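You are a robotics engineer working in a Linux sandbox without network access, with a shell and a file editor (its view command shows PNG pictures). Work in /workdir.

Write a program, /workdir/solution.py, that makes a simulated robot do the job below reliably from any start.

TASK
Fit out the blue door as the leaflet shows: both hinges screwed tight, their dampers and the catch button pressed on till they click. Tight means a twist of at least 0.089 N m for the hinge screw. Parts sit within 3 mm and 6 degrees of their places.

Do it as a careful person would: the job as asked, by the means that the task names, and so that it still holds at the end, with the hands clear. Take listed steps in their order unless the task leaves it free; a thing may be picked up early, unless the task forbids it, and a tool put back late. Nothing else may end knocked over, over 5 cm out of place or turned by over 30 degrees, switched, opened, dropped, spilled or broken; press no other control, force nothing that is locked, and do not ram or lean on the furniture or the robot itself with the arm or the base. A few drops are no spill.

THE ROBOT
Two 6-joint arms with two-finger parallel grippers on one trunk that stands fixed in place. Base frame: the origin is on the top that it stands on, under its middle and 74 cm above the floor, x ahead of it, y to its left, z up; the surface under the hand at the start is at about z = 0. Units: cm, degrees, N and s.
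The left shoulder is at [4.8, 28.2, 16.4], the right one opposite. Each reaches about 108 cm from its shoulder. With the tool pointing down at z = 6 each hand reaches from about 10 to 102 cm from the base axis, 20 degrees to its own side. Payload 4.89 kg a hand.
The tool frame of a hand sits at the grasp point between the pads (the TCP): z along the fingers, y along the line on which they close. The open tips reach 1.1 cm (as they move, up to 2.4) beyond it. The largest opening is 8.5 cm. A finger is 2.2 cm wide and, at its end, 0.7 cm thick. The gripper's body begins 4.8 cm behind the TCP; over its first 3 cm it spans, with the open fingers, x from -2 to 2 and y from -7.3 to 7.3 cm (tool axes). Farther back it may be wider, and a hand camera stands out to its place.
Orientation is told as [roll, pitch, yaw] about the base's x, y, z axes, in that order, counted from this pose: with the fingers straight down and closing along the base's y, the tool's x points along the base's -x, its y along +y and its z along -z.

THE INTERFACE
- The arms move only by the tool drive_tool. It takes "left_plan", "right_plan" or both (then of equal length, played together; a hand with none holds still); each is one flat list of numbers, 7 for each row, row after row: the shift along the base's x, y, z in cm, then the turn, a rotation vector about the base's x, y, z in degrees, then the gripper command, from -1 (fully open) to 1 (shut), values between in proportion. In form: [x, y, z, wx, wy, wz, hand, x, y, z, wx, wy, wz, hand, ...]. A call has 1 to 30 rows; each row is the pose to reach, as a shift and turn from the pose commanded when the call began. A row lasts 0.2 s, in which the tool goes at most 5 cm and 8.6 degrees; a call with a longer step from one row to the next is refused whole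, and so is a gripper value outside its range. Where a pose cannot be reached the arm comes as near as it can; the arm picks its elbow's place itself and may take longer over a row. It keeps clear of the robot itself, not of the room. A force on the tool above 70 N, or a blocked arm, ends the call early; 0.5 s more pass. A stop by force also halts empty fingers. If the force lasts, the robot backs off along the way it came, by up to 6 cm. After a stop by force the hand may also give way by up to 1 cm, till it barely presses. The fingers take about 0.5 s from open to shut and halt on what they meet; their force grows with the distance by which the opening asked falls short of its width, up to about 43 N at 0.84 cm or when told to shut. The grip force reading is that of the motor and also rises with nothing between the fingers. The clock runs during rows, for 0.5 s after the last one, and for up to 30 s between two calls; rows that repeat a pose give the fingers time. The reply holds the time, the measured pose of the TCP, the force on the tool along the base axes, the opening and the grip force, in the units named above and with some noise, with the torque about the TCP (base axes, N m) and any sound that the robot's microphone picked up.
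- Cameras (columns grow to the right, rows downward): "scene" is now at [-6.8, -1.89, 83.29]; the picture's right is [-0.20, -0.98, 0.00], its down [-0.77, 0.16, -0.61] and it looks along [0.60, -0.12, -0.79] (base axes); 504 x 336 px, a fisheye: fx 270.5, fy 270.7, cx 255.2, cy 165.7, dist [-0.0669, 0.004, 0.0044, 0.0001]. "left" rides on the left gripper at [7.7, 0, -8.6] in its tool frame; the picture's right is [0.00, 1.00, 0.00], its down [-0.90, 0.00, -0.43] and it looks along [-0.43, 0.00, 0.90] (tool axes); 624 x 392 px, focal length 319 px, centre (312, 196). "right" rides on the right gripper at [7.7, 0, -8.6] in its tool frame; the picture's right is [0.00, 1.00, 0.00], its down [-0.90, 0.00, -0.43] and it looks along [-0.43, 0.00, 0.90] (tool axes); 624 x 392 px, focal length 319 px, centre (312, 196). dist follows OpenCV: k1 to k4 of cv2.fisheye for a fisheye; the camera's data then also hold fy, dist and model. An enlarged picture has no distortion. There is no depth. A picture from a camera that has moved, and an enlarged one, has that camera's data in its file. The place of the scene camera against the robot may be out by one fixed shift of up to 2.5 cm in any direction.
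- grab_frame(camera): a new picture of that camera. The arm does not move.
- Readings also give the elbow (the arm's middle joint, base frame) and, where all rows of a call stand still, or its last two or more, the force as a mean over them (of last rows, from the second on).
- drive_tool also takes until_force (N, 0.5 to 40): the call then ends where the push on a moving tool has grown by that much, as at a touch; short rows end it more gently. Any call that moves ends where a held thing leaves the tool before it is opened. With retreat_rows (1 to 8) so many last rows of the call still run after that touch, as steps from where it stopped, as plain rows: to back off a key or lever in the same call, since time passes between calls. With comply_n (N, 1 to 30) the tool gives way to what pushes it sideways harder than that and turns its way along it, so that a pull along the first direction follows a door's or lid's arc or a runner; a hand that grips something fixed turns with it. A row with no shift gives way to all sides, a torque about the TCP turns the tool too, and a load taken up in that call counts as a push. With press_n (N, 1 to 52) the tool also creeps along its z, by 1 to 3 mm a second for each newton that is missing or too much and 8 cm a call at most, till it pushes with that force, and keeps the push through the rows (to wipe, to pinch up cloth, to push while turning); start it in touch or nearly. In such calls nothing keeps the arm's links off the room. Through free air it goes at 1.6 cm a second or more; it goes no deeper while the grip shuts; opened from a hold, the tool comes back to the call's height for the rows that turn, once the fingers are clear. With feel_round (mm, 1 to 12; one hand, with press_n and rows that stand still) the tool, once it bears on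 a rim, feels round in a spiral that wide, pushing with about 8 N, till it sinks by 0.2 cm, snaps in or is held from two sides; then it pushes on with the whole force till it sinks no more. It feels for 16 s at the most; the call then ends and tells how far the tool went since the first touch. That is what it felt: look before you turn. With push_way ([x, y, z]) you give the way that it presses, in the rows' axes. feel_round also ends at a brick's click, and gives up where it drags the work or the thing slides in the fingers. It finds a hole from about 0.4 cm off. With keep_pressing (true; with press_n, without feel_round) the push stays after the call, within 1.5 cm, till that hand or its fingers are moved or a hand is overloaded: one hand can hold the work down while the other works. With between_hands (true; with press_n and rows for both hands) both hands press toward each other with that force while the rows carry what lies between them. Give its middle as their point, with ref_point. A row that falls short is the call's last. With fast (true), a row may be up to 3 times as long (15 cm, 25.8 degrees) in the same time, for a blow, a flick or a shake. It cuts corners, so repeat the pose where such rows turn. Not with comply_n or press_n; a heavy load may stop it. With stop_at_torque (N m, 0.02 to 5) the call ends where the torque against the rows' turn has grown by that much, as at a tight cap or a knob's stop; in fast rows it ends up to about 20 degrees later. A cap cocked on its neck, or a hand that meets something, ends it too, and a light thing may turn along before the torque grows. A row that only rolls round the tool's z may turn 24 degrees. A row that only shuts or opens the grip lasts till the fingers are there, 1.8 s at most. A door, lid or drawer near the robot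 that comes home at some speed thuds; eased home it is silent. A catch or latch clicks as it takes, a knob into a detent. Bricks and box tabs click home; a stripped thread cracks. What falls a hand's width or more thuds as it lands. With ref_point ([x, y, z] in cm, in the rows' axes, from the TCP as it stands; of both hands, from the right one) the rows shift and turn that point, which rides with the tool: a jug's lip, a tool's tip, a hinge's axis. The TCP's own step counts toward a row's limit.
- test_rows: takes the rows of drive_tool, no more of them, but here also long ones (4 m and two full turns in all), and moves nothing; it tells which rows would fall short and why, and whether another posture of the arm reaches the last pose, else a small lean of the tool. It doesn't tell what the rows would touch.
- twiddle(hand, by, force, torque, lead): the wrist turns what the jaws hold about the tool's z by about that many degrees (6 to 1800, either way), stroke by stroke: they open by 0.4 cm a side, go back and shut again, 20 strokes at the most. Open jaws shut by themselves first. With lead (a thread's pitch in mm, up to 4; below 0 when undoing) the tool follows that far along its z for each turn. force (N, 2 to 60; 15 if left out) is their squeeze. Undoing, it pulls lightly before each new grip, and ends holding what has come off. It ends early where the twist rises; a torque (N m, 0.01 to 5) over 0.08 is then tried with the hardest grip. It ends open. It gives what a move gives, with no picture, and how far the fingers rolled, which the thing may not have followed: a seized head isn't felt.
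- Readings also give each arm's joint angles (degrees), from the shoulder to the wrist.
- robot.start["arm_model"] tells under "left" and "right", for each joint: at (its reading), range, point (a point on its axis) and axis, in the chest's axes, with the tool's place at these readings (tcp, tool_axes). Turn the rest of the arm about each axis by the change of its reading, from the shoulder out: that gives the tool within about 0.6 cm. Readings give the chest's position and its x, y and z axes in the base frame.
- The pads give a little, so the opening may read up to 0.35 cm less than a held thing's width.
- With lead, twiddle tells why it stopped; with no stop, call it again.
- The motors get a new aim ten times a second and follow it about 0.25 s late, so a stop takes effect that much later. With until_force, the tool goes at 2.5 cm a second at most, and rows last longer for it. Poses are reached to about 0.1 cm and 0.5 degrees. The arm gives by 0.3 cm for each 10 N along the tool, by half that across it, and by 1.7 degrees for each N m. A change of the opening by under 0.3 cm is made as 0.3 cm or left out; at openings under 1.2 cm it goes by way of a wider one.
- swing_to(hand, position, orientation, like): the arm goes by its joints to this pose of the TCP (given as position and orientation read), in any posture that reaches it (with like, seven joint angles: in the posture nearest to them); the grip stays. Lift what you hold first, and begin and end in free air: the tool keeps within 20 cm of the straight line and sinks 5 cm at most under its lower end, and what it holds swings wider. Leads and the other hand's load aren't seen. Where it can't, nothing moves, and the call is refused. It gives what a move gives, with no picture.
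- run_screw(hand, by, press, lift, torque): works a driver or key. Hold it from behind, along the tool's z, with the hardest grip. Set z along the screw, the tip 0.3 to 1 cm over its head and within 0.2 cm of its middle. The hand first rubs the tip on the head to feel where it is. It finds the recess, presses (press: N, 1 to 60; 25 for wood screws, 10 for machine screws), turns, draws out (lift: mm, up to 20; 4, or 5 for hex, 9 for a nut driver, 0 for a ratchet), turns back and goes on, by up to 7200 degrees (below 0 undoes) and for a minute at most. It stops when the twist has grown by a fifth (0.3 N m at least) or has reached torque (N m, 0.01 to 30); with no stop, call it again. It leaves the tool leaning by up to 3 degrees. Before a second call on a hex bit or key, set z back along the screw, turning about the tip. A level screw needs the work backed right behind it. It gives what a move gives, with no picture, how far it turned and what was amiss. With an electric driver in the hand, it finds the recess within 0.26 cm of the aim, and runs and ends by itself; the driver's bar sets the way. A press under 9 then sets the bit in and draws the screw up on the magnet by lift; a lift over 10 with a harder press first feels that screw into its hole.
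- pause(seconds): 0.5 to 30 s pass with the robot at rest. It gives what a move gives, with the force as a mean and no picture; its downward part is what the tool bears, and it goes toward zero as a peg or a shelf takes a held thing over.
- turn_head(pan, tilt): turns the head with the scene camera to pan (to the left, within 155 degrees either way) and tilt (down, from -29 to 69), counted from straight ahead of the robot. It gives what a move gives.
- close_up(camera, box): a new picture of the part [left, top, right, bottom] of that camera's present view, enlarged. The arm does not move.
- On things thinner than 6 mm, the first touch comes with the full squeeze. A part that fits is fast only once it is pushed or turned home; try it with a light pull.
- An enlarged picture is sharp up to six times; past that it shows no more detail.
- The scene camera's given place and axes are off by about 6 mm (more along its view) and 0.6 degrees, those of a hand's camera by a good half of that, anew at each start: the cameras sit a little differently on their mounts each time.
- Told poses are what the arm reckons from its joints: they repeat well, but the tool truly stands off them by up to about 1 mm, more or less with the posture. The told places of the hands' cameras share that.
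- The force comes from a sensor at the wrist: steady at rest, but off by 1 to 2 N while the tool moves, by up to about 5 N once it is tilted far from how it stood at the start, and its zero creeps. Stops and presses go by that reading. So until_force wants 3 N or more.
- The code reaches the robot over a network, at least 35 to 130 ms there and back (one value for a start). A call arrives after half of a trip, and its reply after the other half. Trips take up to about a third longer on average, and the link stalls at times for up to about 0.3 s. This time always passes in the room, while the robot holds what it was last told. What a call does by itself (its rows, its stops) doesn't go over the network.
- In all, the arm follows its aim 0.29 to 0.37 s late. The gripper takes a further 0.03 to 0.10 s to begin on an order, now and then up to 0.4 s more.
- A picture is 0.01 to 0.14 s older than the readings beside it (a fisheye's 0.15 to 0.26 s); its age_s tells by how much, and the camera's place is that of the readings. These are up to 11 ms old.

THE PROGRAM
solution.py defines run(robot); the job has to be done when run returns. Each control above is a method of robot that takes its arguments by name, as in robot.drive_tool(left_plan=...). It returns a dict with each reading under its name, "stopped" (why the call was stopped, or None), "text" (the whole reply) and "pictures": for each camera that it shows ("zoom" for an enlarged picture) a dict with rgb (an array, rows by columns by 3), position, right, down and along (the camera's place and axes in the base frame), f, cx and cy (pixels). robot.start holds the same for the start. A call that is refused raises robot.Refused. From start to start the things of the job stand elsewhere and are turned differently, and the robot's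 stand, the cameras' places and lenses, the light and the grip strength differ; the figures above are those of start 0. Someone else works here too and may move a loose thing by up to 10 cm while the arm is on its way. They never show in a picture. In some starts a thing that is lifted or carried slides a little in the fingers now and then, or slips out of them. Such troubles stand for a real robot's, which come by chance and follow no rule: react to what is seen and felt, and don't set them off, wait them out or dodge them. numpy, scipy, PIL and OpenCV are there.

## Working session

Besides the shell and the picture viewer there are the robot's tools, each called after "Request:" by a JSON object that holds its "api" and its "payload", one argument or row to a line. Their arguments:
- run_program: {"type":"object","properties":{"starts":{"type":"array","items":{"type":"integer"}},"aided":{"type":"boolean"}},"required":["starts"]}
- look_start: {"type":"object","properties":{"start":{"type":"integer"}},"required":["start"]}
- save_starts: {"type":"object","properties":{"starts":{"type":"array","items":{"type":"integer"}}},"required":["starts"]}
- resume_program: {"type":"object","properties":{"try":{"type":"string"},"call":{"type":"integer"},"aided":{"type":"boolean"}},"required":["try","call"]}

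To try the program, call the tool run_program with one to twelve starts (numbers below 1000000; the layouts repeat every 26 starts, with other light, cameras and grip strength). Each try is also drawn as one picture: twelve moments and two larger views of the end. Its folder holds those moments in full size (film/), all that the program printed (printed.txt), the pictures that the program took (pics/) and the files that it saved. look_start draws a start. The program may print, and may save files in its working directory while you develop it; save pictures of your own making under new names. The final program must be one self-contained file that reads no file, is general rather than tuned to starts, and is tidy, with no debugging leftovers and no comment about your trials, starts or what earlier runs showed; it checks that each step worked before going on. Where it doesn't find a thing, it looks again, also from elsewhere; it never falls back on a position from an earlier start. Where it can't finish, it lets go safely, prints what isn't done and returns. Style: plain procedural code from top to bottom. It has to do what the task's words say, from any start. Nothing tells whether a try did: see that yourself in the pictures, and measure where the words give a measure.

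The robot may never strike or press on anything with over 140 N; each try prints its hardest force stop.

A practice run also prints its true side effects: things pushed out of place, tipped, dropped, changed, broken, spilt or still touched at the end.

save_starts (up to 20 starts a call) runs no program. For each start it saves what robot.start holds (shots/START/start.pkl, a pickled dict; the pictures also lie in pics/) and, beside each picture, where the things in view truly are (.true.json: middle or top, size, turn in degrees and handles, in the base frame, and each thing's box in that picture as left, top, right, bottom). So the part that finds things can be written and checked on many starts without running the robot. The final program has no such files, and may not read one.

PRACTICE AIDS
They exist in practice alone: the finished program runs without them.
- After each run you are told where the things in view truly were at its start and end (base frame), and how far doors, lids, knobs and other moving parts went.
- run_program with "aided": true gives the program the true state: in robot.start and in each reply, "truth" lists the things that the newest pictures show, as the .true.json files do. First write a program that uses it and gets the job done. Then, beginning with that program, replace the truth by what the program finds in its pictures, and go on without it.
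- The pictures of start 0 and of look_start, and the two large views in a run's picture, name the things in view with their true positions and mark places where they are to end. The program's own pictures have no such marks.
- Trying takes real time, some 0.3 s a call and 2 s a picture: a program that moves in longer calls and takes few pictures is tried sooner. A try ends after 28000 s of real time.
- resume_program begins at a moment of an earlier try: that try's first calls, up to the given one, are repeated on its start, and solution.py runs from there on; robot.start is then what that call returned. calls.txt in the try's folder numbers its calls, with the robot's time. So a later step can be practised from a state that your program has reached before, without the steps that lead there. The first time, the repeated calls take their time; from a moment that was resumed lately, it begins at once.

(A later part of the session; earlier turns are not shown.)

View /tmp/a.png

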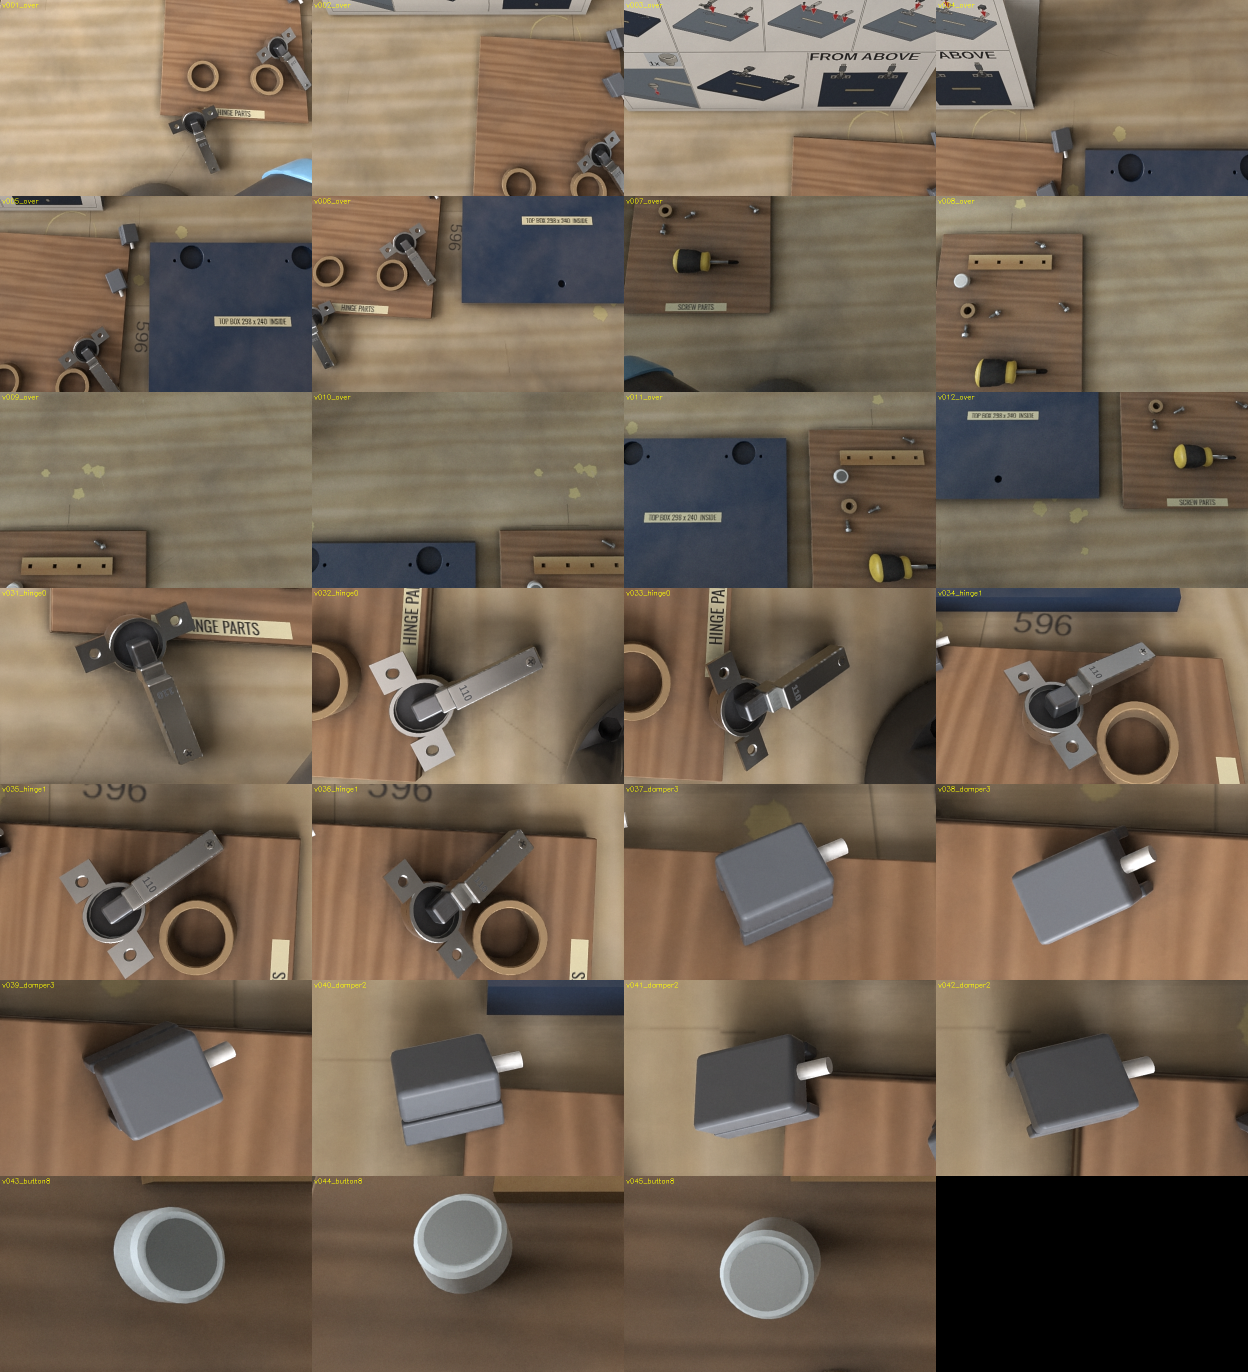

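Request:
{"api": "run_program", "payload": {
  "starts": [52,53,54,55,56,57,58,59,61,62,63,64],
  "aided": true
}}

```text
start 52: the program ran to its end; ended at 180 s after 123 calls; force stops 0; side effects: none; picture: runs/037_start52/film.png
truly, at the start (base frame, cm): top-box door middle [36.0, 0.0, 0.9], turned -90.0 degrees; concealed hinge middle [38.5, 40.8, 1.7], turned -39.0 degrees; concealed hinge middle [31.6, 23.2, 1.9], turned -20.0 degrees; hinge screw middle [53.5, -16.6, 0.4], turned 103.0 degrees; hinge screw middle [48.1, -40.2, 1.2], turned -12.0 degrees; soft-close damper middle [50.0, 33.4, 1.4], turned 24.0 degrees; soft-close damper middle [43.4, 26.8, 1.9], turned 38.0 degrees; hinge leaflet middle [63.6, 40.4, 13.3], turned -89.0 degrees; hinge parts board middle [36.0, 29.5, 1.1], turned -90.0 degrees; screw parts board middle [36.4, -33.7, 1.0], turned -79.0 degrees; stubby screwdriver middle [30.8, -36.3, 2.6], turned -79.0 degrees
truly, at the end (base frame, cm): top-box door middle [36.0, 0.0, 0.9], turned -90.0 degrees; concealed hinge middle [38.5, 40.8, 1.7], turned -39.0 degrees; concealed hinge middle [31.6, 23.2, 1.9], turned -20.0 degrees; hinge screw middle [53.5, -16.6, 0.4], turned 103.0 degrees; hinge screw middle [48.1, -40.2, 1.2], turned -12.0 degrees; soft-close damper middle [50.0, 33.4, 1.4], turned 24.0 degrees; soft-close damper middle [43.4, 26.8, 1.9], turned 38.0 degrees; catch button middle [40.3, -26.1, 1.9], turned 87.0 degrees; screw parts board middle [36.4, -33.7, 1.0], turned -79.0 degrees; stubby screwdriver middle [30.8, -36.3, 2.6], turned -79.0 degrees; hinge leaflet middle [63.6, 40.4, 13.3], turned -89.0 degrees; hinge parts board middle [36.0, 29.5, 1.1], turned -90.0 degrees
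12 35.2
cal right 9 [-0.273  0.241  0.074  0.002 -0.014 -0.075 -0.074  0.118 -0.531  0.091 -0.209 -0.148] 0.6509689162828012
cal left 9 [-0.083  0.048 -0.079  0.001 -0.002  0.109 -0.208  0.182  0.444 -0.244 -0.088  0.118] 0.6002657691790748
99.3 {'left': array([ 0.083, -0.048,  0.079]), 'right': array([ 0.   ,  0.   , -0.074])}
179.6 3.982520398

start 53: the program ran to its end; ended at 169 s after 120 calls; force stops 0; side effects: none; picture: runs/037_start53/film.png
truly, at the start (base frame, cm): top-box door middle [36.5, -6.8, 0.9], turned -90.0 degrees; concealed hinge middle [21.4, 30.2, 1.7], turned 41.0 degrees; concealed hinge middle [28.0, 17.0, 1.9], turned 78.0 degrees; hinge screw middle [43.7, -24.2, 1.2], turned 156.0 degrees; hinge screw middle [45.0, -32.8, 1.8], turned -90.0 degrees; hinge screw middle [52.8, -19.7, 0.3], turned -6.0 degrees; hinge screw middle [42.7, -40.3, 1.2], turned -105.0 degrees; soft-close damper middle [40.8, 24.3, 1.9], turned -73.0 degrees; soft-close damper middle [39.5, 16.9, 1.9], turned 111.0 degrees; catch button middle [42.2, -30.4, 1.9], turned -177.0 degrees; hinge leaflet middle [62.7, 30.4, 13.3], turned -89.0 degrees; screw parts board middle [36.0, -34.5, 1.0], turned -90.0 degrees; stubby screwdriver middle [30.0, -36.0, 2.6], turned -90.0 degrees; hinge parts board middle [33.9, 25.4, 1.1], turned -93.0 degrees
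truly, at the end (base frame, cm): top-box door middle [36.5, -6.8, 0.9], turned -90.0 degrees; concealed hinge middle [21.4, 30.2, 1.7], turned 41.0 degrees; concealed hinge middle [28.0, 17.0, 1.9], turned 78.0 degrees; hinge screw middle [45.0, -32.8, 1.8], turned -90.0 degrees; hinge screw middle [42.7, -40.3, 1.2], turned -105.0 degrees; soft-close damper middle [40.8, 24.3, 1.9], turned -73.0 degrees; soft-close damper middle [39.5, 16.9, 1.9], turned 111.0 degrees; catch button middle [42.2, -30.4, 1.9], turned -177.0 degrees; screw parts board middle [36.0, -34.5, 1.0], turned -90.0 degrees; stubby screwdriver middle [30.0, -36.0, 2.6], turned -90.0 degrees; hinge leaflet middle [62.7, 30.4, 13.3], turned -89.0 degrees
12 37.2
cal right 9 [-0.245  0.24   0.003 -0.022 -0.01  -0.197  0.124 -0.087 -0.235  0.491 -0.141 -0.044] 0.6179080218849188
cal left 9 [-0.083  0.027  0.013  0.014  0.012  0.004 -0.02  -0.096 -0.086  0.314  0.491 -0.281] 0.512817780555705
101.5 {'left': array([ 0.083, -0.027, -0.013]), 'right': array([ 0.   ,  0.   , -0.003])}
168.8 3.76332996

start 54: the program ran to its end; ended at 193 s after 124 calls; force stops 0; side effects: none; picture: runs/037_start54/film.png
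truly, at the start (base frame, cm): top-box door middle [31.9, -4.3, 0.9], turned -92.0 degrees; concealed hinge middle [25.8, 30.7, 2.2], turned -102.0 degrees; concealed hinge middle [31.4, 20.1, 2.4], turned -90.0 degrees; hinge screw middle [39.4, -22.6, 0.4], turned -167.0 degrees; hinge screw middle [60.6, -29.3, 0.3], turned -57.0 degrees; soft-close damper middle [51.0, 20.0, 1.2], turned 148.0 degrees; soft-close damper middle [39.9, 15.4, 1.9], turned 123.0 degrees; catch button middle [45.2, -31.1, 1.0], turned 172.0 degrees; hinge leaflet middle [63.0, 36.0, 13.3], turned -90.0 degrees; screw parts board middle [32.3, -38.9, 1.0], turned -109.0 degrees; stubby screwdriver middle [26.1, -38.4, 2.6], turned -109.0 degrees; hinge parts board middle [36.1, 25.0, 1.1], turned -90.0 degrees
truly, at the end (base frame, cm): top-box door middle [31.9, -4.3, 0.9], turned -92.0 degrees; concealed hinge middle [25.8, 30.7, 2.2], turned -102.0 degrees; concealed hinge middle [31.4, 20.1, 2.4], turned -90.0 degrees; hinge screw middle [30.9, -43.5, 1.3], turned -68.0 degrees; soft-close damper middle [51.0, 20.0, 1.2], turned 148.0 degrees; soft-close damper middle [39.9, 15.4, 1.9], turned 123.0 degrees; catch button middle [45.2, -31.1, 1.0], turned 172.0 degrees; screw parts board middle [32.3, -38.9, 1.0], turned -109.0 degrees; stubby screwdriver middle [26.1, -38.4, 2.6], turned -109.0 degrees; hinge leaflet middle [63.3, 35.9, 13.3], turned -90.0 degrees
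12 38.1
cal right 9 [-0.289  0.245 -0.015 -0.013 -0.013 -0.505  0.08  -0.205 -0.085 -0.246  0.24   0.352] 0.6266837952279166
cal left 9 [-0.002 -0.006  0.017  0.02  -0.009 -0.029  0.583 -0.237  0.037  0.488  0.021  0.121] 0.5472912498406952
104.0 {'left': array([ 0.003,  0.006, -0.017]), 'right': array([0.   , 0.   , 0.015])}
192.4 3.955726699

start 55: the program ran to its end; ended at 169 s after 120 calls; force stops 0; side effects: none; picture: runs/037_start55/film.png
truly, at the start (base frame, cm): top-box door middle [31.0, 0.0, 0.9], turned -90.0 degrees; concealed hinge middle [38.2, 43.4, 1.2], turned 46.0 degrees; concealed hinge middle [25.5, 21.9, 2.2], turned 74.0 degrees; hinge screw middle [43.5, -37.0, 1.2], turned -17.0 degrees; soft-close damper middle [34.6, 30.2, 1.9], turned -142.0 degrees; soft-close damper middle [36.0, 17.4, 1.4], turned 90.0 degrees; hinge leaflet middle [56.1, 38.5, 13.3], turned -91.0 degrees; hinge parts board middle [31.0, 29.5, 1.1], turned -90.0 degrees; screw parts board middle [31.0, -29.5, 1.0], turned -90.0 degrees; stubby screwdriver middle [25.0, -31.0, 2.6], turned -90.0 degrees
truly, at the end (base frame, cm): top-box door middle [31.0, 0.0, 0.9], turned -90.0 degrees; concealed hinge middle [38.2, 43.4, 1.2], turned 46.0 degrees; concealed hinge middle [25.5, 21.9, 2.2], turned 74.0 degrees; hinge screw middle [43.5, -37.0, 1.2], turned -17.0 degrees; soft-close damper middle [34.6, 30.2, 1.9], turned -142.0 degrees; soft-close damper middle [36.0, 17.4, 1.4], turned 90.0 degrees; screw parts board middle [31.0, -29.5, 1.0], turned -90.0 degrees; stubby screwdriver middle [25.0, -31.0, 2.6], turned -90.0 degrees; hinge leaflet middle [56.1, 38.5, 13.3], turned -91.0 degrees; hinge parts board middle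 [31.0, 29.5, 1.1], turned -90.0 degrees
12 35.7
cal right 9 [-0.251  0.301 -0.042 -0.016 -0.01  -0.019 -0.048  0.141  0.36   0.084 -0.144  0.207] 0.5582566250212468
cal left 9 [-0.073 -0.053  0.01   0.023 -0.016 -0.119 -0.024  0.205 -0.691  0.181  0.273  0.251] 0.497208714617903
99.5 {'left': array([ 0.073,  0.053, -0.01 ]), 'right': array([0.   , 0.   , 0.042])}
169.1 3.73950078

start 56: the program ran to its end; ended at 178 s after 120 calls; force stops 0; side effects: none; picture: runs/037_start56/film.png
truly, at the start (base frame, cm): top-box door middle [28.6, -0.1, 0.9], turned -91.0 degrees; concealed hinge middle [26.6, 41.8, 1.2], turned 84.0 degrees; concealed hinge middle [24.1, 21.8, 2.1], turned -72.0 degrees; soft-close damper middle [39.8, 30.2, 1.9], turned 50.0 degrees; soft-close damper middle [35.2, 23.6, 1.9], turned -13.0 degrees; hinge leaflet middle [57.9, 41.4, 13.3], turned -90.0 degrees; hinge parts board middle [31.5, 29.1, 1.1], turned -90.0 degrees; screw parts board middle [31.0, -29.5, 1.0], turned -90.0 degrees; stubby screwdriver middle [25.0, -31.0, 2.6], turned -90.0 degrees
truly, at the end (base frame, cm): top-box door middle [28.6, -0.1, 0.9], turned -91.0 degrees; concealed hinge middle [24.1, 21.8, 2.1], turned -72.0 degrees; hinge screw middle [42.4, -41.7, 0.3], turned 146.0 degrees; soft-close damper middle [39.8, 30.2, 1.9], turned 50.0 degrees; soft-close damper middle [35.2, 23.6, 1.9], turned -13.0 degrees; screw parts board middle [31.0, -29.5, 1.0], turned -90.0 degrees; stubby screwdriver middle [25.0, -31.0, 2.6], turned -90.0 degrees; hinge leaflet middle [57.9, 41.4, 13.3], turned -90.0 degrees; hinge parts board middle [31.5, 29.1, 1.1], turned -90.0 degrees
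12 38.3
cal right 9 [-0.3    0.31  -0.005 -0.009 -0.016  0.375 -0.05  -0.162  0.023  0.042 -0.061 -0.435] 0.5697105646800316
cal left 9 [ 0.059  0.006 -0.022 -0.018 -0.004 -0.077  0.074 -0.033  0.811  0.03   0.214  0.197] 0.6302747487569517
105.0 {'left': array([-0.059, -0.006,  0.022]), 'right': array([0.   , 0.   , 0.005])}
178.2 3.802047228

start 57: the program ran to its end; ended at 176 s after 121 calls; force stops 0; side effects: none; picture: runs/037_start57/film.png
truly, at the start (base frame, cm): top-box door middle [36.0, 5.0, 0.9], turned -90.0 degrees; concealed hinge middle [28.4, 45.8, 1.7], turned -70.0 degrees; concealed hinge middle [31.2, 27.5, 1.9], turned -35.0 degrees; hinge screw middle [52.9, -22.6, 0.3], turned 12.0 degrees; soft-close damper middle [43.5, 35.7, 1.9], turned 123.0 degrees; soft-close damper middle [45.3, 25.4, 1.9], turned 17.0 degrees; hinge leaflet middle [61.7, 44.2, 13.3], turned -88.0 degrees; hinge parts board middle [36.0, 34.5, 1.1], turned -90.0 degrees; screw parts board middle [36.0, -24.5, 1.0], turned -90.0 degrees; stubby screwdriver middle [30.0, -26.0, 2.6], turned -90.0 degrees
truly, at the end (base frame, cm): top-box door middle [36.0, 5.0, 0.9], turned -90.0 degrees; concealed hinge middle [31.2, 27.5, 1.9], turned -35.0 degrees; hinge screw middle [52.9, -22.6, 0.3], turned 12.0 degrees; hinge screw middle [40.1, -33.7, 1.2], turned 14.0 degrees; soft-close damper middle [43.5, 35.7, 1.9], turned 123.0 degrees; soft-close damper middle [45.3, 25.4, 1.9], turned 17.0 degrees; catch button middle [39.5, -23.2, 1.9], turned 154.0 degrees; screw parts board middle [36.0, -24.5, 1.0], turned -90.0 degrees; stubby screwdriver middle [30.0, -26.0, 2.6], turned -90.0 degrees; hinge leaflet middle [61.7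, 44.2, 13.3], turned -88.0 degrees; hinge parts board middle [36.0, 34.5, 1.1], turned -90.0 degrees
12 38.0
cal right 9 [-0.334  0.21  -0.046  0.009  0.003 -0.093  0.068 -0.015  0.559  0.165 -0.004  0.087] 0.5997293390445632
cal left 9 [ 0.027  0.108 -0.038  0.01  -0.006  0.066  0.417  0.141  0.004  0.474 -0.017  0.136] 0.5910280776687318
103.3 {'left': array([-0.027, -0.108,  0.038]), 'right': array([0.   , 0.   , 0.046])}
175.7 3.93534075

start 58: the program ran to its end; ended at 183 s after 122 calls; force stops 0; side effects: none; picture: runs/037_start58/film.png
truly, at the start (base frame, cm): top-box door middle [36.0, -5.0, 0.9], turned -90.0 degrees; concealed hinge middle [19.4, 29.6, 1.2], turned 120.0 degrees; concealed hinge middle [30.3, 15.9, 1.9], turned 101.0 degrees; hinge screw middle [36.2, -33.0, 1.2], turned 95.0 degrees; hinge screw middle [42.2, -35.9, 1.2], turned 0.0 degrees; hinge screw middle [41.9, -44.6, 1.2], turned -47.0 degrees; soft-close damper middle [49.1, 28.2, 1.9], turned 85.0 degrees; soft-close damper middle [39.5, 17.2, 1.9], turned 76.0 degrees; catch button middle [43.6, -23.6, 1.0], turned -177.0 degrees; hinge leaflet middle [63.0, 36.0, 13.3], turned -90.0 degrees; screw parts board middle [36.6, -35.6, 1.0], turned -93.0 degrees; stubby screwdriver middle [30.5, -36.8, 2.6], turned -93.0 degrees; hinge parts board middle [36.0, 24.5, 1.1], turned -90.0 degrees
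truly, at the end (base frame, cm): top-box door middle [36.0, -5.0, 0.9], turned -90.0 degrees; concealed hinge middle [19.4, 29.6, 1.2], turned 120.0 degrees; concealed hinge middle [30.3, 15.9, 1.9], turned 101.0 degrees; hinge screw middle [36.2, -33.0, 1.2], turned 95.0 degrees; hinge screw middle [42.2, -35.9, 1.2], turned 0.0 degrees; hinge screw middle [41.9, -44.6, 1.2], turned -47.0 degrees; soft-close damper middle [49.1, 28.2, 1.9], turned 85.0 degrees; soft-close damper middle [39.5, 17.2, 1.9], turned 76.0 degrees; screw parts board middle [36.6, -35.6, 1.0], turned -93.0 degrees; stubby screwdriver middle [30.5, -36.8, 2.6], turned -93.0 degrees; hinge leaflet middle [63.0, 36.0, 13.3], turned -90.0 degrees
12 37.4
cal right 9 [-0.206  0.284  0.063 -0.004 -0.018  0.001 -0.039  0.028  0.093  0.352 -0.022  0.399] 0.6179195222507553
cal left 9 [-0.102  0.    -0.016 -0.004  0.001  0.006 -0.298  0.368 -0.775 -0.275 -0.17   0.162] 0.6067660128796595
103.6 {'left': array([ 0.102, -0.   ,  0.016]), 'right': array([ 0.   ,  0.   , -0.063])}
182.9 3.969603499

start 59: the program ran to its end; ended at 185 s after 121 calls; force stops 0; side effects: none; picture: runs/037_start59/film.png
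truly, at the start (base frame, cm): top-box door middle [31.0, 0.0, 0.9], turned -90.0 degrees; concealed hinge middle [26.5, 36.1, 2.1], turned 100.0 degrees; concealed hinge middle [25.2, 26.3, 2.4], turned -93.0 degrees; soft-close damper middle [42.7, 32.7, 1.9], turned 160.0 degrees; soft-close damper middle [29.1, 19.4, 1.4], turned -93.0 degrees; hinge leaflet middle [55.8, 41.5, 13.3], turned -90.0 degrees; hinge parts board middle [30.2, 30.8, 1.1], turned -93.0 degrees; screw parts board middle [31.0, -29.5, 1.0], turned -90.0 degrees; stubby screwdriver middle [25.0, -31.0, 2.6], turned -90.0 degrees
truly, at the end (base frame, cm): top-box door middle [31.0, 0.0, 0.9], turned -90.0 degrees; concealed hinge middle [25.2, 26.3, 2.4], turned -93.0 degrees; hinge screw middle [30.2, -27.2, 1.2], turned -153.0 degrees; hinge screw middle [32.7, -31.6, 1.2], turned -66.0 degrees; hinge screw middle [32.3, -34.3, 1.2], turned 30.0 degrees; soft-close damper middle [42.7, 32.7, 1.9], turned 160.0 degrees; soft-close damper middle [29.1, 19.4, 1.4], turned -93.0 degrees; screw parts board middle [31.0, -29.5, 1.0], turned -90.0 degrees; stubby screwdriver middle [25.0, -31.0, 2.6], turned -90.0 degrees; hinge leaflet middle [55.8, 41.5, 13.3], turned -90.0 degrees; hinge parts board middle [30.2, 30.8, 1.1], turned -93.0 degrees
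12 39.2
cal right 9 [-0.371  0.272 -0.011  0.007 -0.006 -0.141 -0.141 -0.097  0.008 -0.185  0.181 -0.037] 0.5925682349425202
cal left 9 [ 0.093  0.012  0.009  0.002  0.     0.147 -0.139 -0.29  -0.127  0.209  0.048 -0.369] 0.5623095597682268
106.8 {'left': array([-0.093, -0.011, -0.009]), 'right': array([0.   , 0.   , 0.011])}
184.9 3.83460818

start 61: the program ran to its end; ended at 193 s after 134 calls; force stops 0; side effects: none; picture: runs/037_start61/film.png
truly, at the start (base frame, cm): top-box door middle [28.2, -0.4, 0.9], turned -93.0 degrees; concealed hinge middle [37.4, 39.2, 1.9], turned -105.0 degrees; concealed hinge middle [26.6, 23.4, 2.1], turned 81.0 degrees; hinge screw middle [57.5, -26.3, 0.3], turned 101.0 degrees; soft-close damper middle [41.6, 30.9, 1.9], turned -44.0 degrees; soft-close damper middle [35.2, 27.2, 1.9], turned -25.0 degrees; hinge leaflet middle [56.5, 42.0, 13.3], turned -90.0 degrees; hinge parts board middle [30.1, 29.3, 1.1], turned -93.0 degrees; screw parts board middle [31.0, -30.7, 1.0], turned -93.0 degrees; stubby screwdriver middle [25.0, -31.9, 2.6], turned -93.0 degrees
truly, at the end (base frame, cm): top-box door middle [28.2, -0.4, 0.9], turned -93.0 degrees; concealed hinge middle [37.4, 39.2, 1.9], turned -105.0 degrees; concealed hinge middle [26.6, 23.4, 2.1], turned 81.0 degrees; hinge screw middle [37.8, -28.1, 1.2], turned 40.0 degrees; hinge screw middle [35.1, -39.9, 1.2], turned -2.0 degrees; soft-close damper middle [41.6, 30.9, 1.9], turned -44.0 degrees; soft-close damper middle [35.2, 27.2, 1.9], turned -25.0 degrees; screw parts board middle [31.0, -30.7, 1.0], turned -93.0 degrees; stubby screwdriver middle [25.0, -31.9, 2.6], turned -93.0 degrees; hinge leaflet middle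 [56.5, 42.0, 13.3], turned -90.0 degrees; hinge parts board middle [30.1, 29.3, 1.1], turned -93.0 degrees
12 35.6
cal right 9 [-0.338  0.251 -0.005 -0.003 -0.01   0.114 -0.093 -0.09   0.555 -0.251  0.53   0.329] 0.6394796652870209
cal left 9 [-0.015  0.027 -0.013 -0.006 -0.002  0.132  0.178 -0.182  0.384 -0.262  0.05  -0.281] 0.5868936362966438
98.6 {'left': array([ 0.013, -0.028,  0.013]), 'right': array([0.   , 0.   , 0.005])}
193.3 4.14718006

start 62: the program ran to its end; ended at 167 s after 120 calls; force stops 0; side effects: none; picture: runs/037_start62/film.png
truly, at the start (base frame, cm): top-box door middle [34.6, -5.9, 0.9], turned -87.0 degrees; concealed hinge middle [32.2, 38.6, 1.2], turned 15.0 degrees; concealed hinge middle [30.4, 17.1, 2.0], turned 28.0 degrees; hinge screw middle [54.6, -19.9, 0.3], turned 66.0 degrees; soft-close damper middle [38.9, 26.8, 1.9], turned -143.0 degrees; soft-close damper middle [40.0, 18.1, 1.9], turned 48.0 degrees; hinge leaflet middle [61.4, 32.8, 13.3], turned -88.0 degrees; hinge parts board middle [36.0, 24.5, 1.1], turned -90.0 degrees; screw parts board middle [36.0, -34.5, 1.0], turned -90.0 degrees
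truly, at the end (base frame, cm): top-box door middle [34.6, -5.9, 0.9], turned -87.0 degrees; concealed hinge middle [32.2, 38.6, 1.2], turned 15.0 degrees; concealed hinge middle [30.4, 17.1, 2.0], turned 28.0 degrees; hinge screw middle [54.6, -19.9, 0.3], turned 66.0 degrees; hinge screw middle [42.1, -47.6, 0.4], turned -135.0 degrees; soft-close damper middle [38.9, 26.8, 1.9], turned -143.0 degrees; soft-close damper middle [40.0, 18.1, 1.9], turned 48.0 degrees; screw parts board middle [36.0, -34.5, 1.0], turned -90.0 degrees; stubby screwdriver middle [30.0, -36.0, 2.6], turned -90.0 degrees; hinge leaflet middle [61.4, 32.8, 13.3], turned -88.0 degrees
12 35.4
cal right 9 [-0.263  0.342 -0.042  0.007 -0.009  0.065  0.108  0.341  0.052  0.053 -0.45   0.198] 0.5619818691865895
cal left 9 [-0.014  0.02  -0.041  0.011 -0.002  0.129  0.078  0.305 -0.375 -0.061 -0.107  0.507] 0.56042662486649
99.3 {'left': array([ 0.015, -0.019,  0.041]), 'right': array([0.   , 0.   , 0.042])}
166.6 3.88624026

start 63: the program ran to its end; ended at 172 s after 120 calls; force stops 0; side effects: none; picture: runs/037_start63/film.png
truly, at the start (base frame, cm): top-box door middle [33.2, -0.8, 0.9], turned -94.0 degrees; concealed hinge middle [28.1, 39.5, 1.9], turned 72.0 degrees; concealed hinge middle [26.1, 25.3, 2.2], turned 40.0 degrees; soft-close damper middle [51.3, 15.6, 1.0], turned -65.0 degrees; soft-close damper middle [38.2, 26.9, 1.9], turned -91.0 degrees; hinge leaflet middle [63.0, 43.1, 13.3], turned -92.0 degrees; screw parts board middle [36.0, -29.5, 1.0], turned -90.0 degrees; hinge parts board middle [31.2, 31.8, 1.1], turned -91.0 degrees; stubby screwdriver middle [30.0, -31.0, 2.6], turned -90.0 degrees
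truly, at the end (base frame, cm): top-box door middle [33.2, -0.8, 0.9], turned -94.0 degrees; concealed hinge middle [26.1, 25.3, 2.2], turned 40.0 degrees; hinge screw middle [47.4, -41.7, 0.4], turned 102.0 degrees; soft-close damper middle [51.3, 15.6, 1.0], turned -65.0 degrees; soft-close damper middle [38.2, 26.9, 1.9], turned -91.0 degrees; screw parts board middle [36.0, -29.5, 1.0], turned -90.0 degrees; stubby screwdriver middle [30.0, -31.0, 2.6], turned -90.0 degrees; hinge leaflet middle [63.0, 43.1, 13.3], turned -92.0 degrees; hinge parts board middle [31.2, 31.8, 1.1], turned -91.0 degrees
12 37.5
cal right 9 [-0.231  0.297  0.012 -0.012 -0.021 -0.266 -0.01   0.226 -0.272 -0.178  0.362  0.153] 0.5598078513461919
cal left 9 [-0.09  -0.013  0.034  0.001 -0.013  0.051 -0.11   0.175 -0.432  0.375 -0.008  0.137] 0.6113511558819681
102.2 {'left': array([ 0.091,  0.007, -0.034]), 'right': array([ 0.   ,  0.   , -0.012])}
172.2 3.951137429

start 64: the program ran to its end; ended at 195 s after 123 calls; force stops 0; side effects: none; picture: runs/037_start64/film.png
truly, at the start (base frame, cm): top-box door middle [31.0, 0.0, 0.9], turned -90.0 degrees; concealed hinge middle [27.6, 37.3, 1.9], turned 44.0 degrees; concealed hinge middle [34.2, 23.8, 1.9], turned 118.0 degrees; soft-close damper middle [44.8, 31.4, 1.4], turned -7.0 degrees; soft-close damper middle [23.1, 17.7, 1.0], turned -87.0 degrees; hinge leaflet middle [58.0, 39.8, 13.3], turned -92.0 degrees; hinge parts board middle [30.7, 30.7, 1.1], turned -88.0 degrees; screw parts board middle [30.0, -32.9, 1.0], turned -98.0 degrees
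truly, at the end (base frame, cm): top-box door middle [31.0, 0.0, 0.9], turned -90.0 degrees; concealed hinge middle [34.2, 23.8, 1.9], turned 118.0 degrees; hinge screw middle [26.8, -37.8, 1.2], turned -138.0 degrees; soft-close damper middle [44.8, 31.4, 1.4], turned -7.0 degrees; soft-close damper middle [23.1, 17.7, 1.0], turned -87.0 degrees; catch button middle [29.9, -26.2, 1.9], turned 119.0 degrees; screw parts board middle [30.0, -32.9, 1.0], turned -98.0 degrees; stubby screwdriver middle [23.8, -33.6, 2.6], turned -98.0 degrees; hinge leaflet middle [58.0, 39.8, 13.3], turned -92.0 degrees; hinge parts board middle [30.7, 30.7, 1.1], turned -88.0 degrees
12 38.3
cal right 9 [-0.28   0.285  0.001 -0.003 -0.008 -0.018  0.056  0.043 -0.104 -0.067  0.179 -0.37 ] 0.6227215489223008
cal left 9 [-0.012  0.001  0.042  0.005 -0.013 -0.094  0.115 -0.532  0.028 -0.169 -0.069 -0.136] 0.5632093268466796
105.4 {'left': array([ 0.012, -0.001, -0.042]), 'right': array([ 0.   ,  0.   , -0.001])}
195.2 3.99809859
```

```bash
cd /workdir; ls; ls src dev runs | head -150; wc -l src/*.py
```

```text
data
dev
pics
runs
shots
solution.py
src
start0
dev:
arm.py
c1.py
calib1.py
calib2.py
calib3.py
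calib4.py
cals.pkl
dbg.py
devhooks.py
e1.py
e10.py
e11.py
e12.py
e13.py
e14.py
e15.py
e16.py
e17.py
e2.py
e3.py
e4.py
e5.py
e6.py
e7.py
e8.py
e9.py
hooks.py
lib0.py
m2.py
m3.py
m_hinge.py
meas.py
models.py
mont.py
s1.py
show.py
t.py
truthall.py
vis.py
work0.py

runs:
003_start0
004_start0
005_start26
005_start27
005_start28
005_start29
005_start30
005_start31
005_start32
005_start33
005_start34
005_start35
005_start36
005_start37
006_start38
006_start39
006_start40
006_start41
006_start42
006_start43
006_start44
006_start45
006_start46
006_start47
006_start48
006_start49
007_start50
007_start51
008_start0
009_start0
009_start10
009_start3
010_start0
010_start3
010_start8
011_start0
012_start1
013_start1
014_start1
015_start1
016_start1
017_start1
018_start1
019_start1
020_start1
021_start1
022_start1
023_start1
024_start1
025_start0
025_start10
025_start11
025_start12
025_start2
025_start3
025_start4
025_start5
025_start6
025_start7
025_start8
025_start9
026_start1
027_start1
028_start1
029_start1
030_start1
031_start1
032_start1
033_start1
034_start1
035_start1
036_start8
037_start52
037_start53
037_start54
037_start55
037_start56
037_start57
037_start58
037_start59
037_start61
037_start62
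037_start63
037_start64

src:
1vis.py
2models.py
3arm.py
4look.py
  243 src/1vis.py
   37 src/2models.py
  285 src/3arm.py
   94 src/4look.py
  659 total
```

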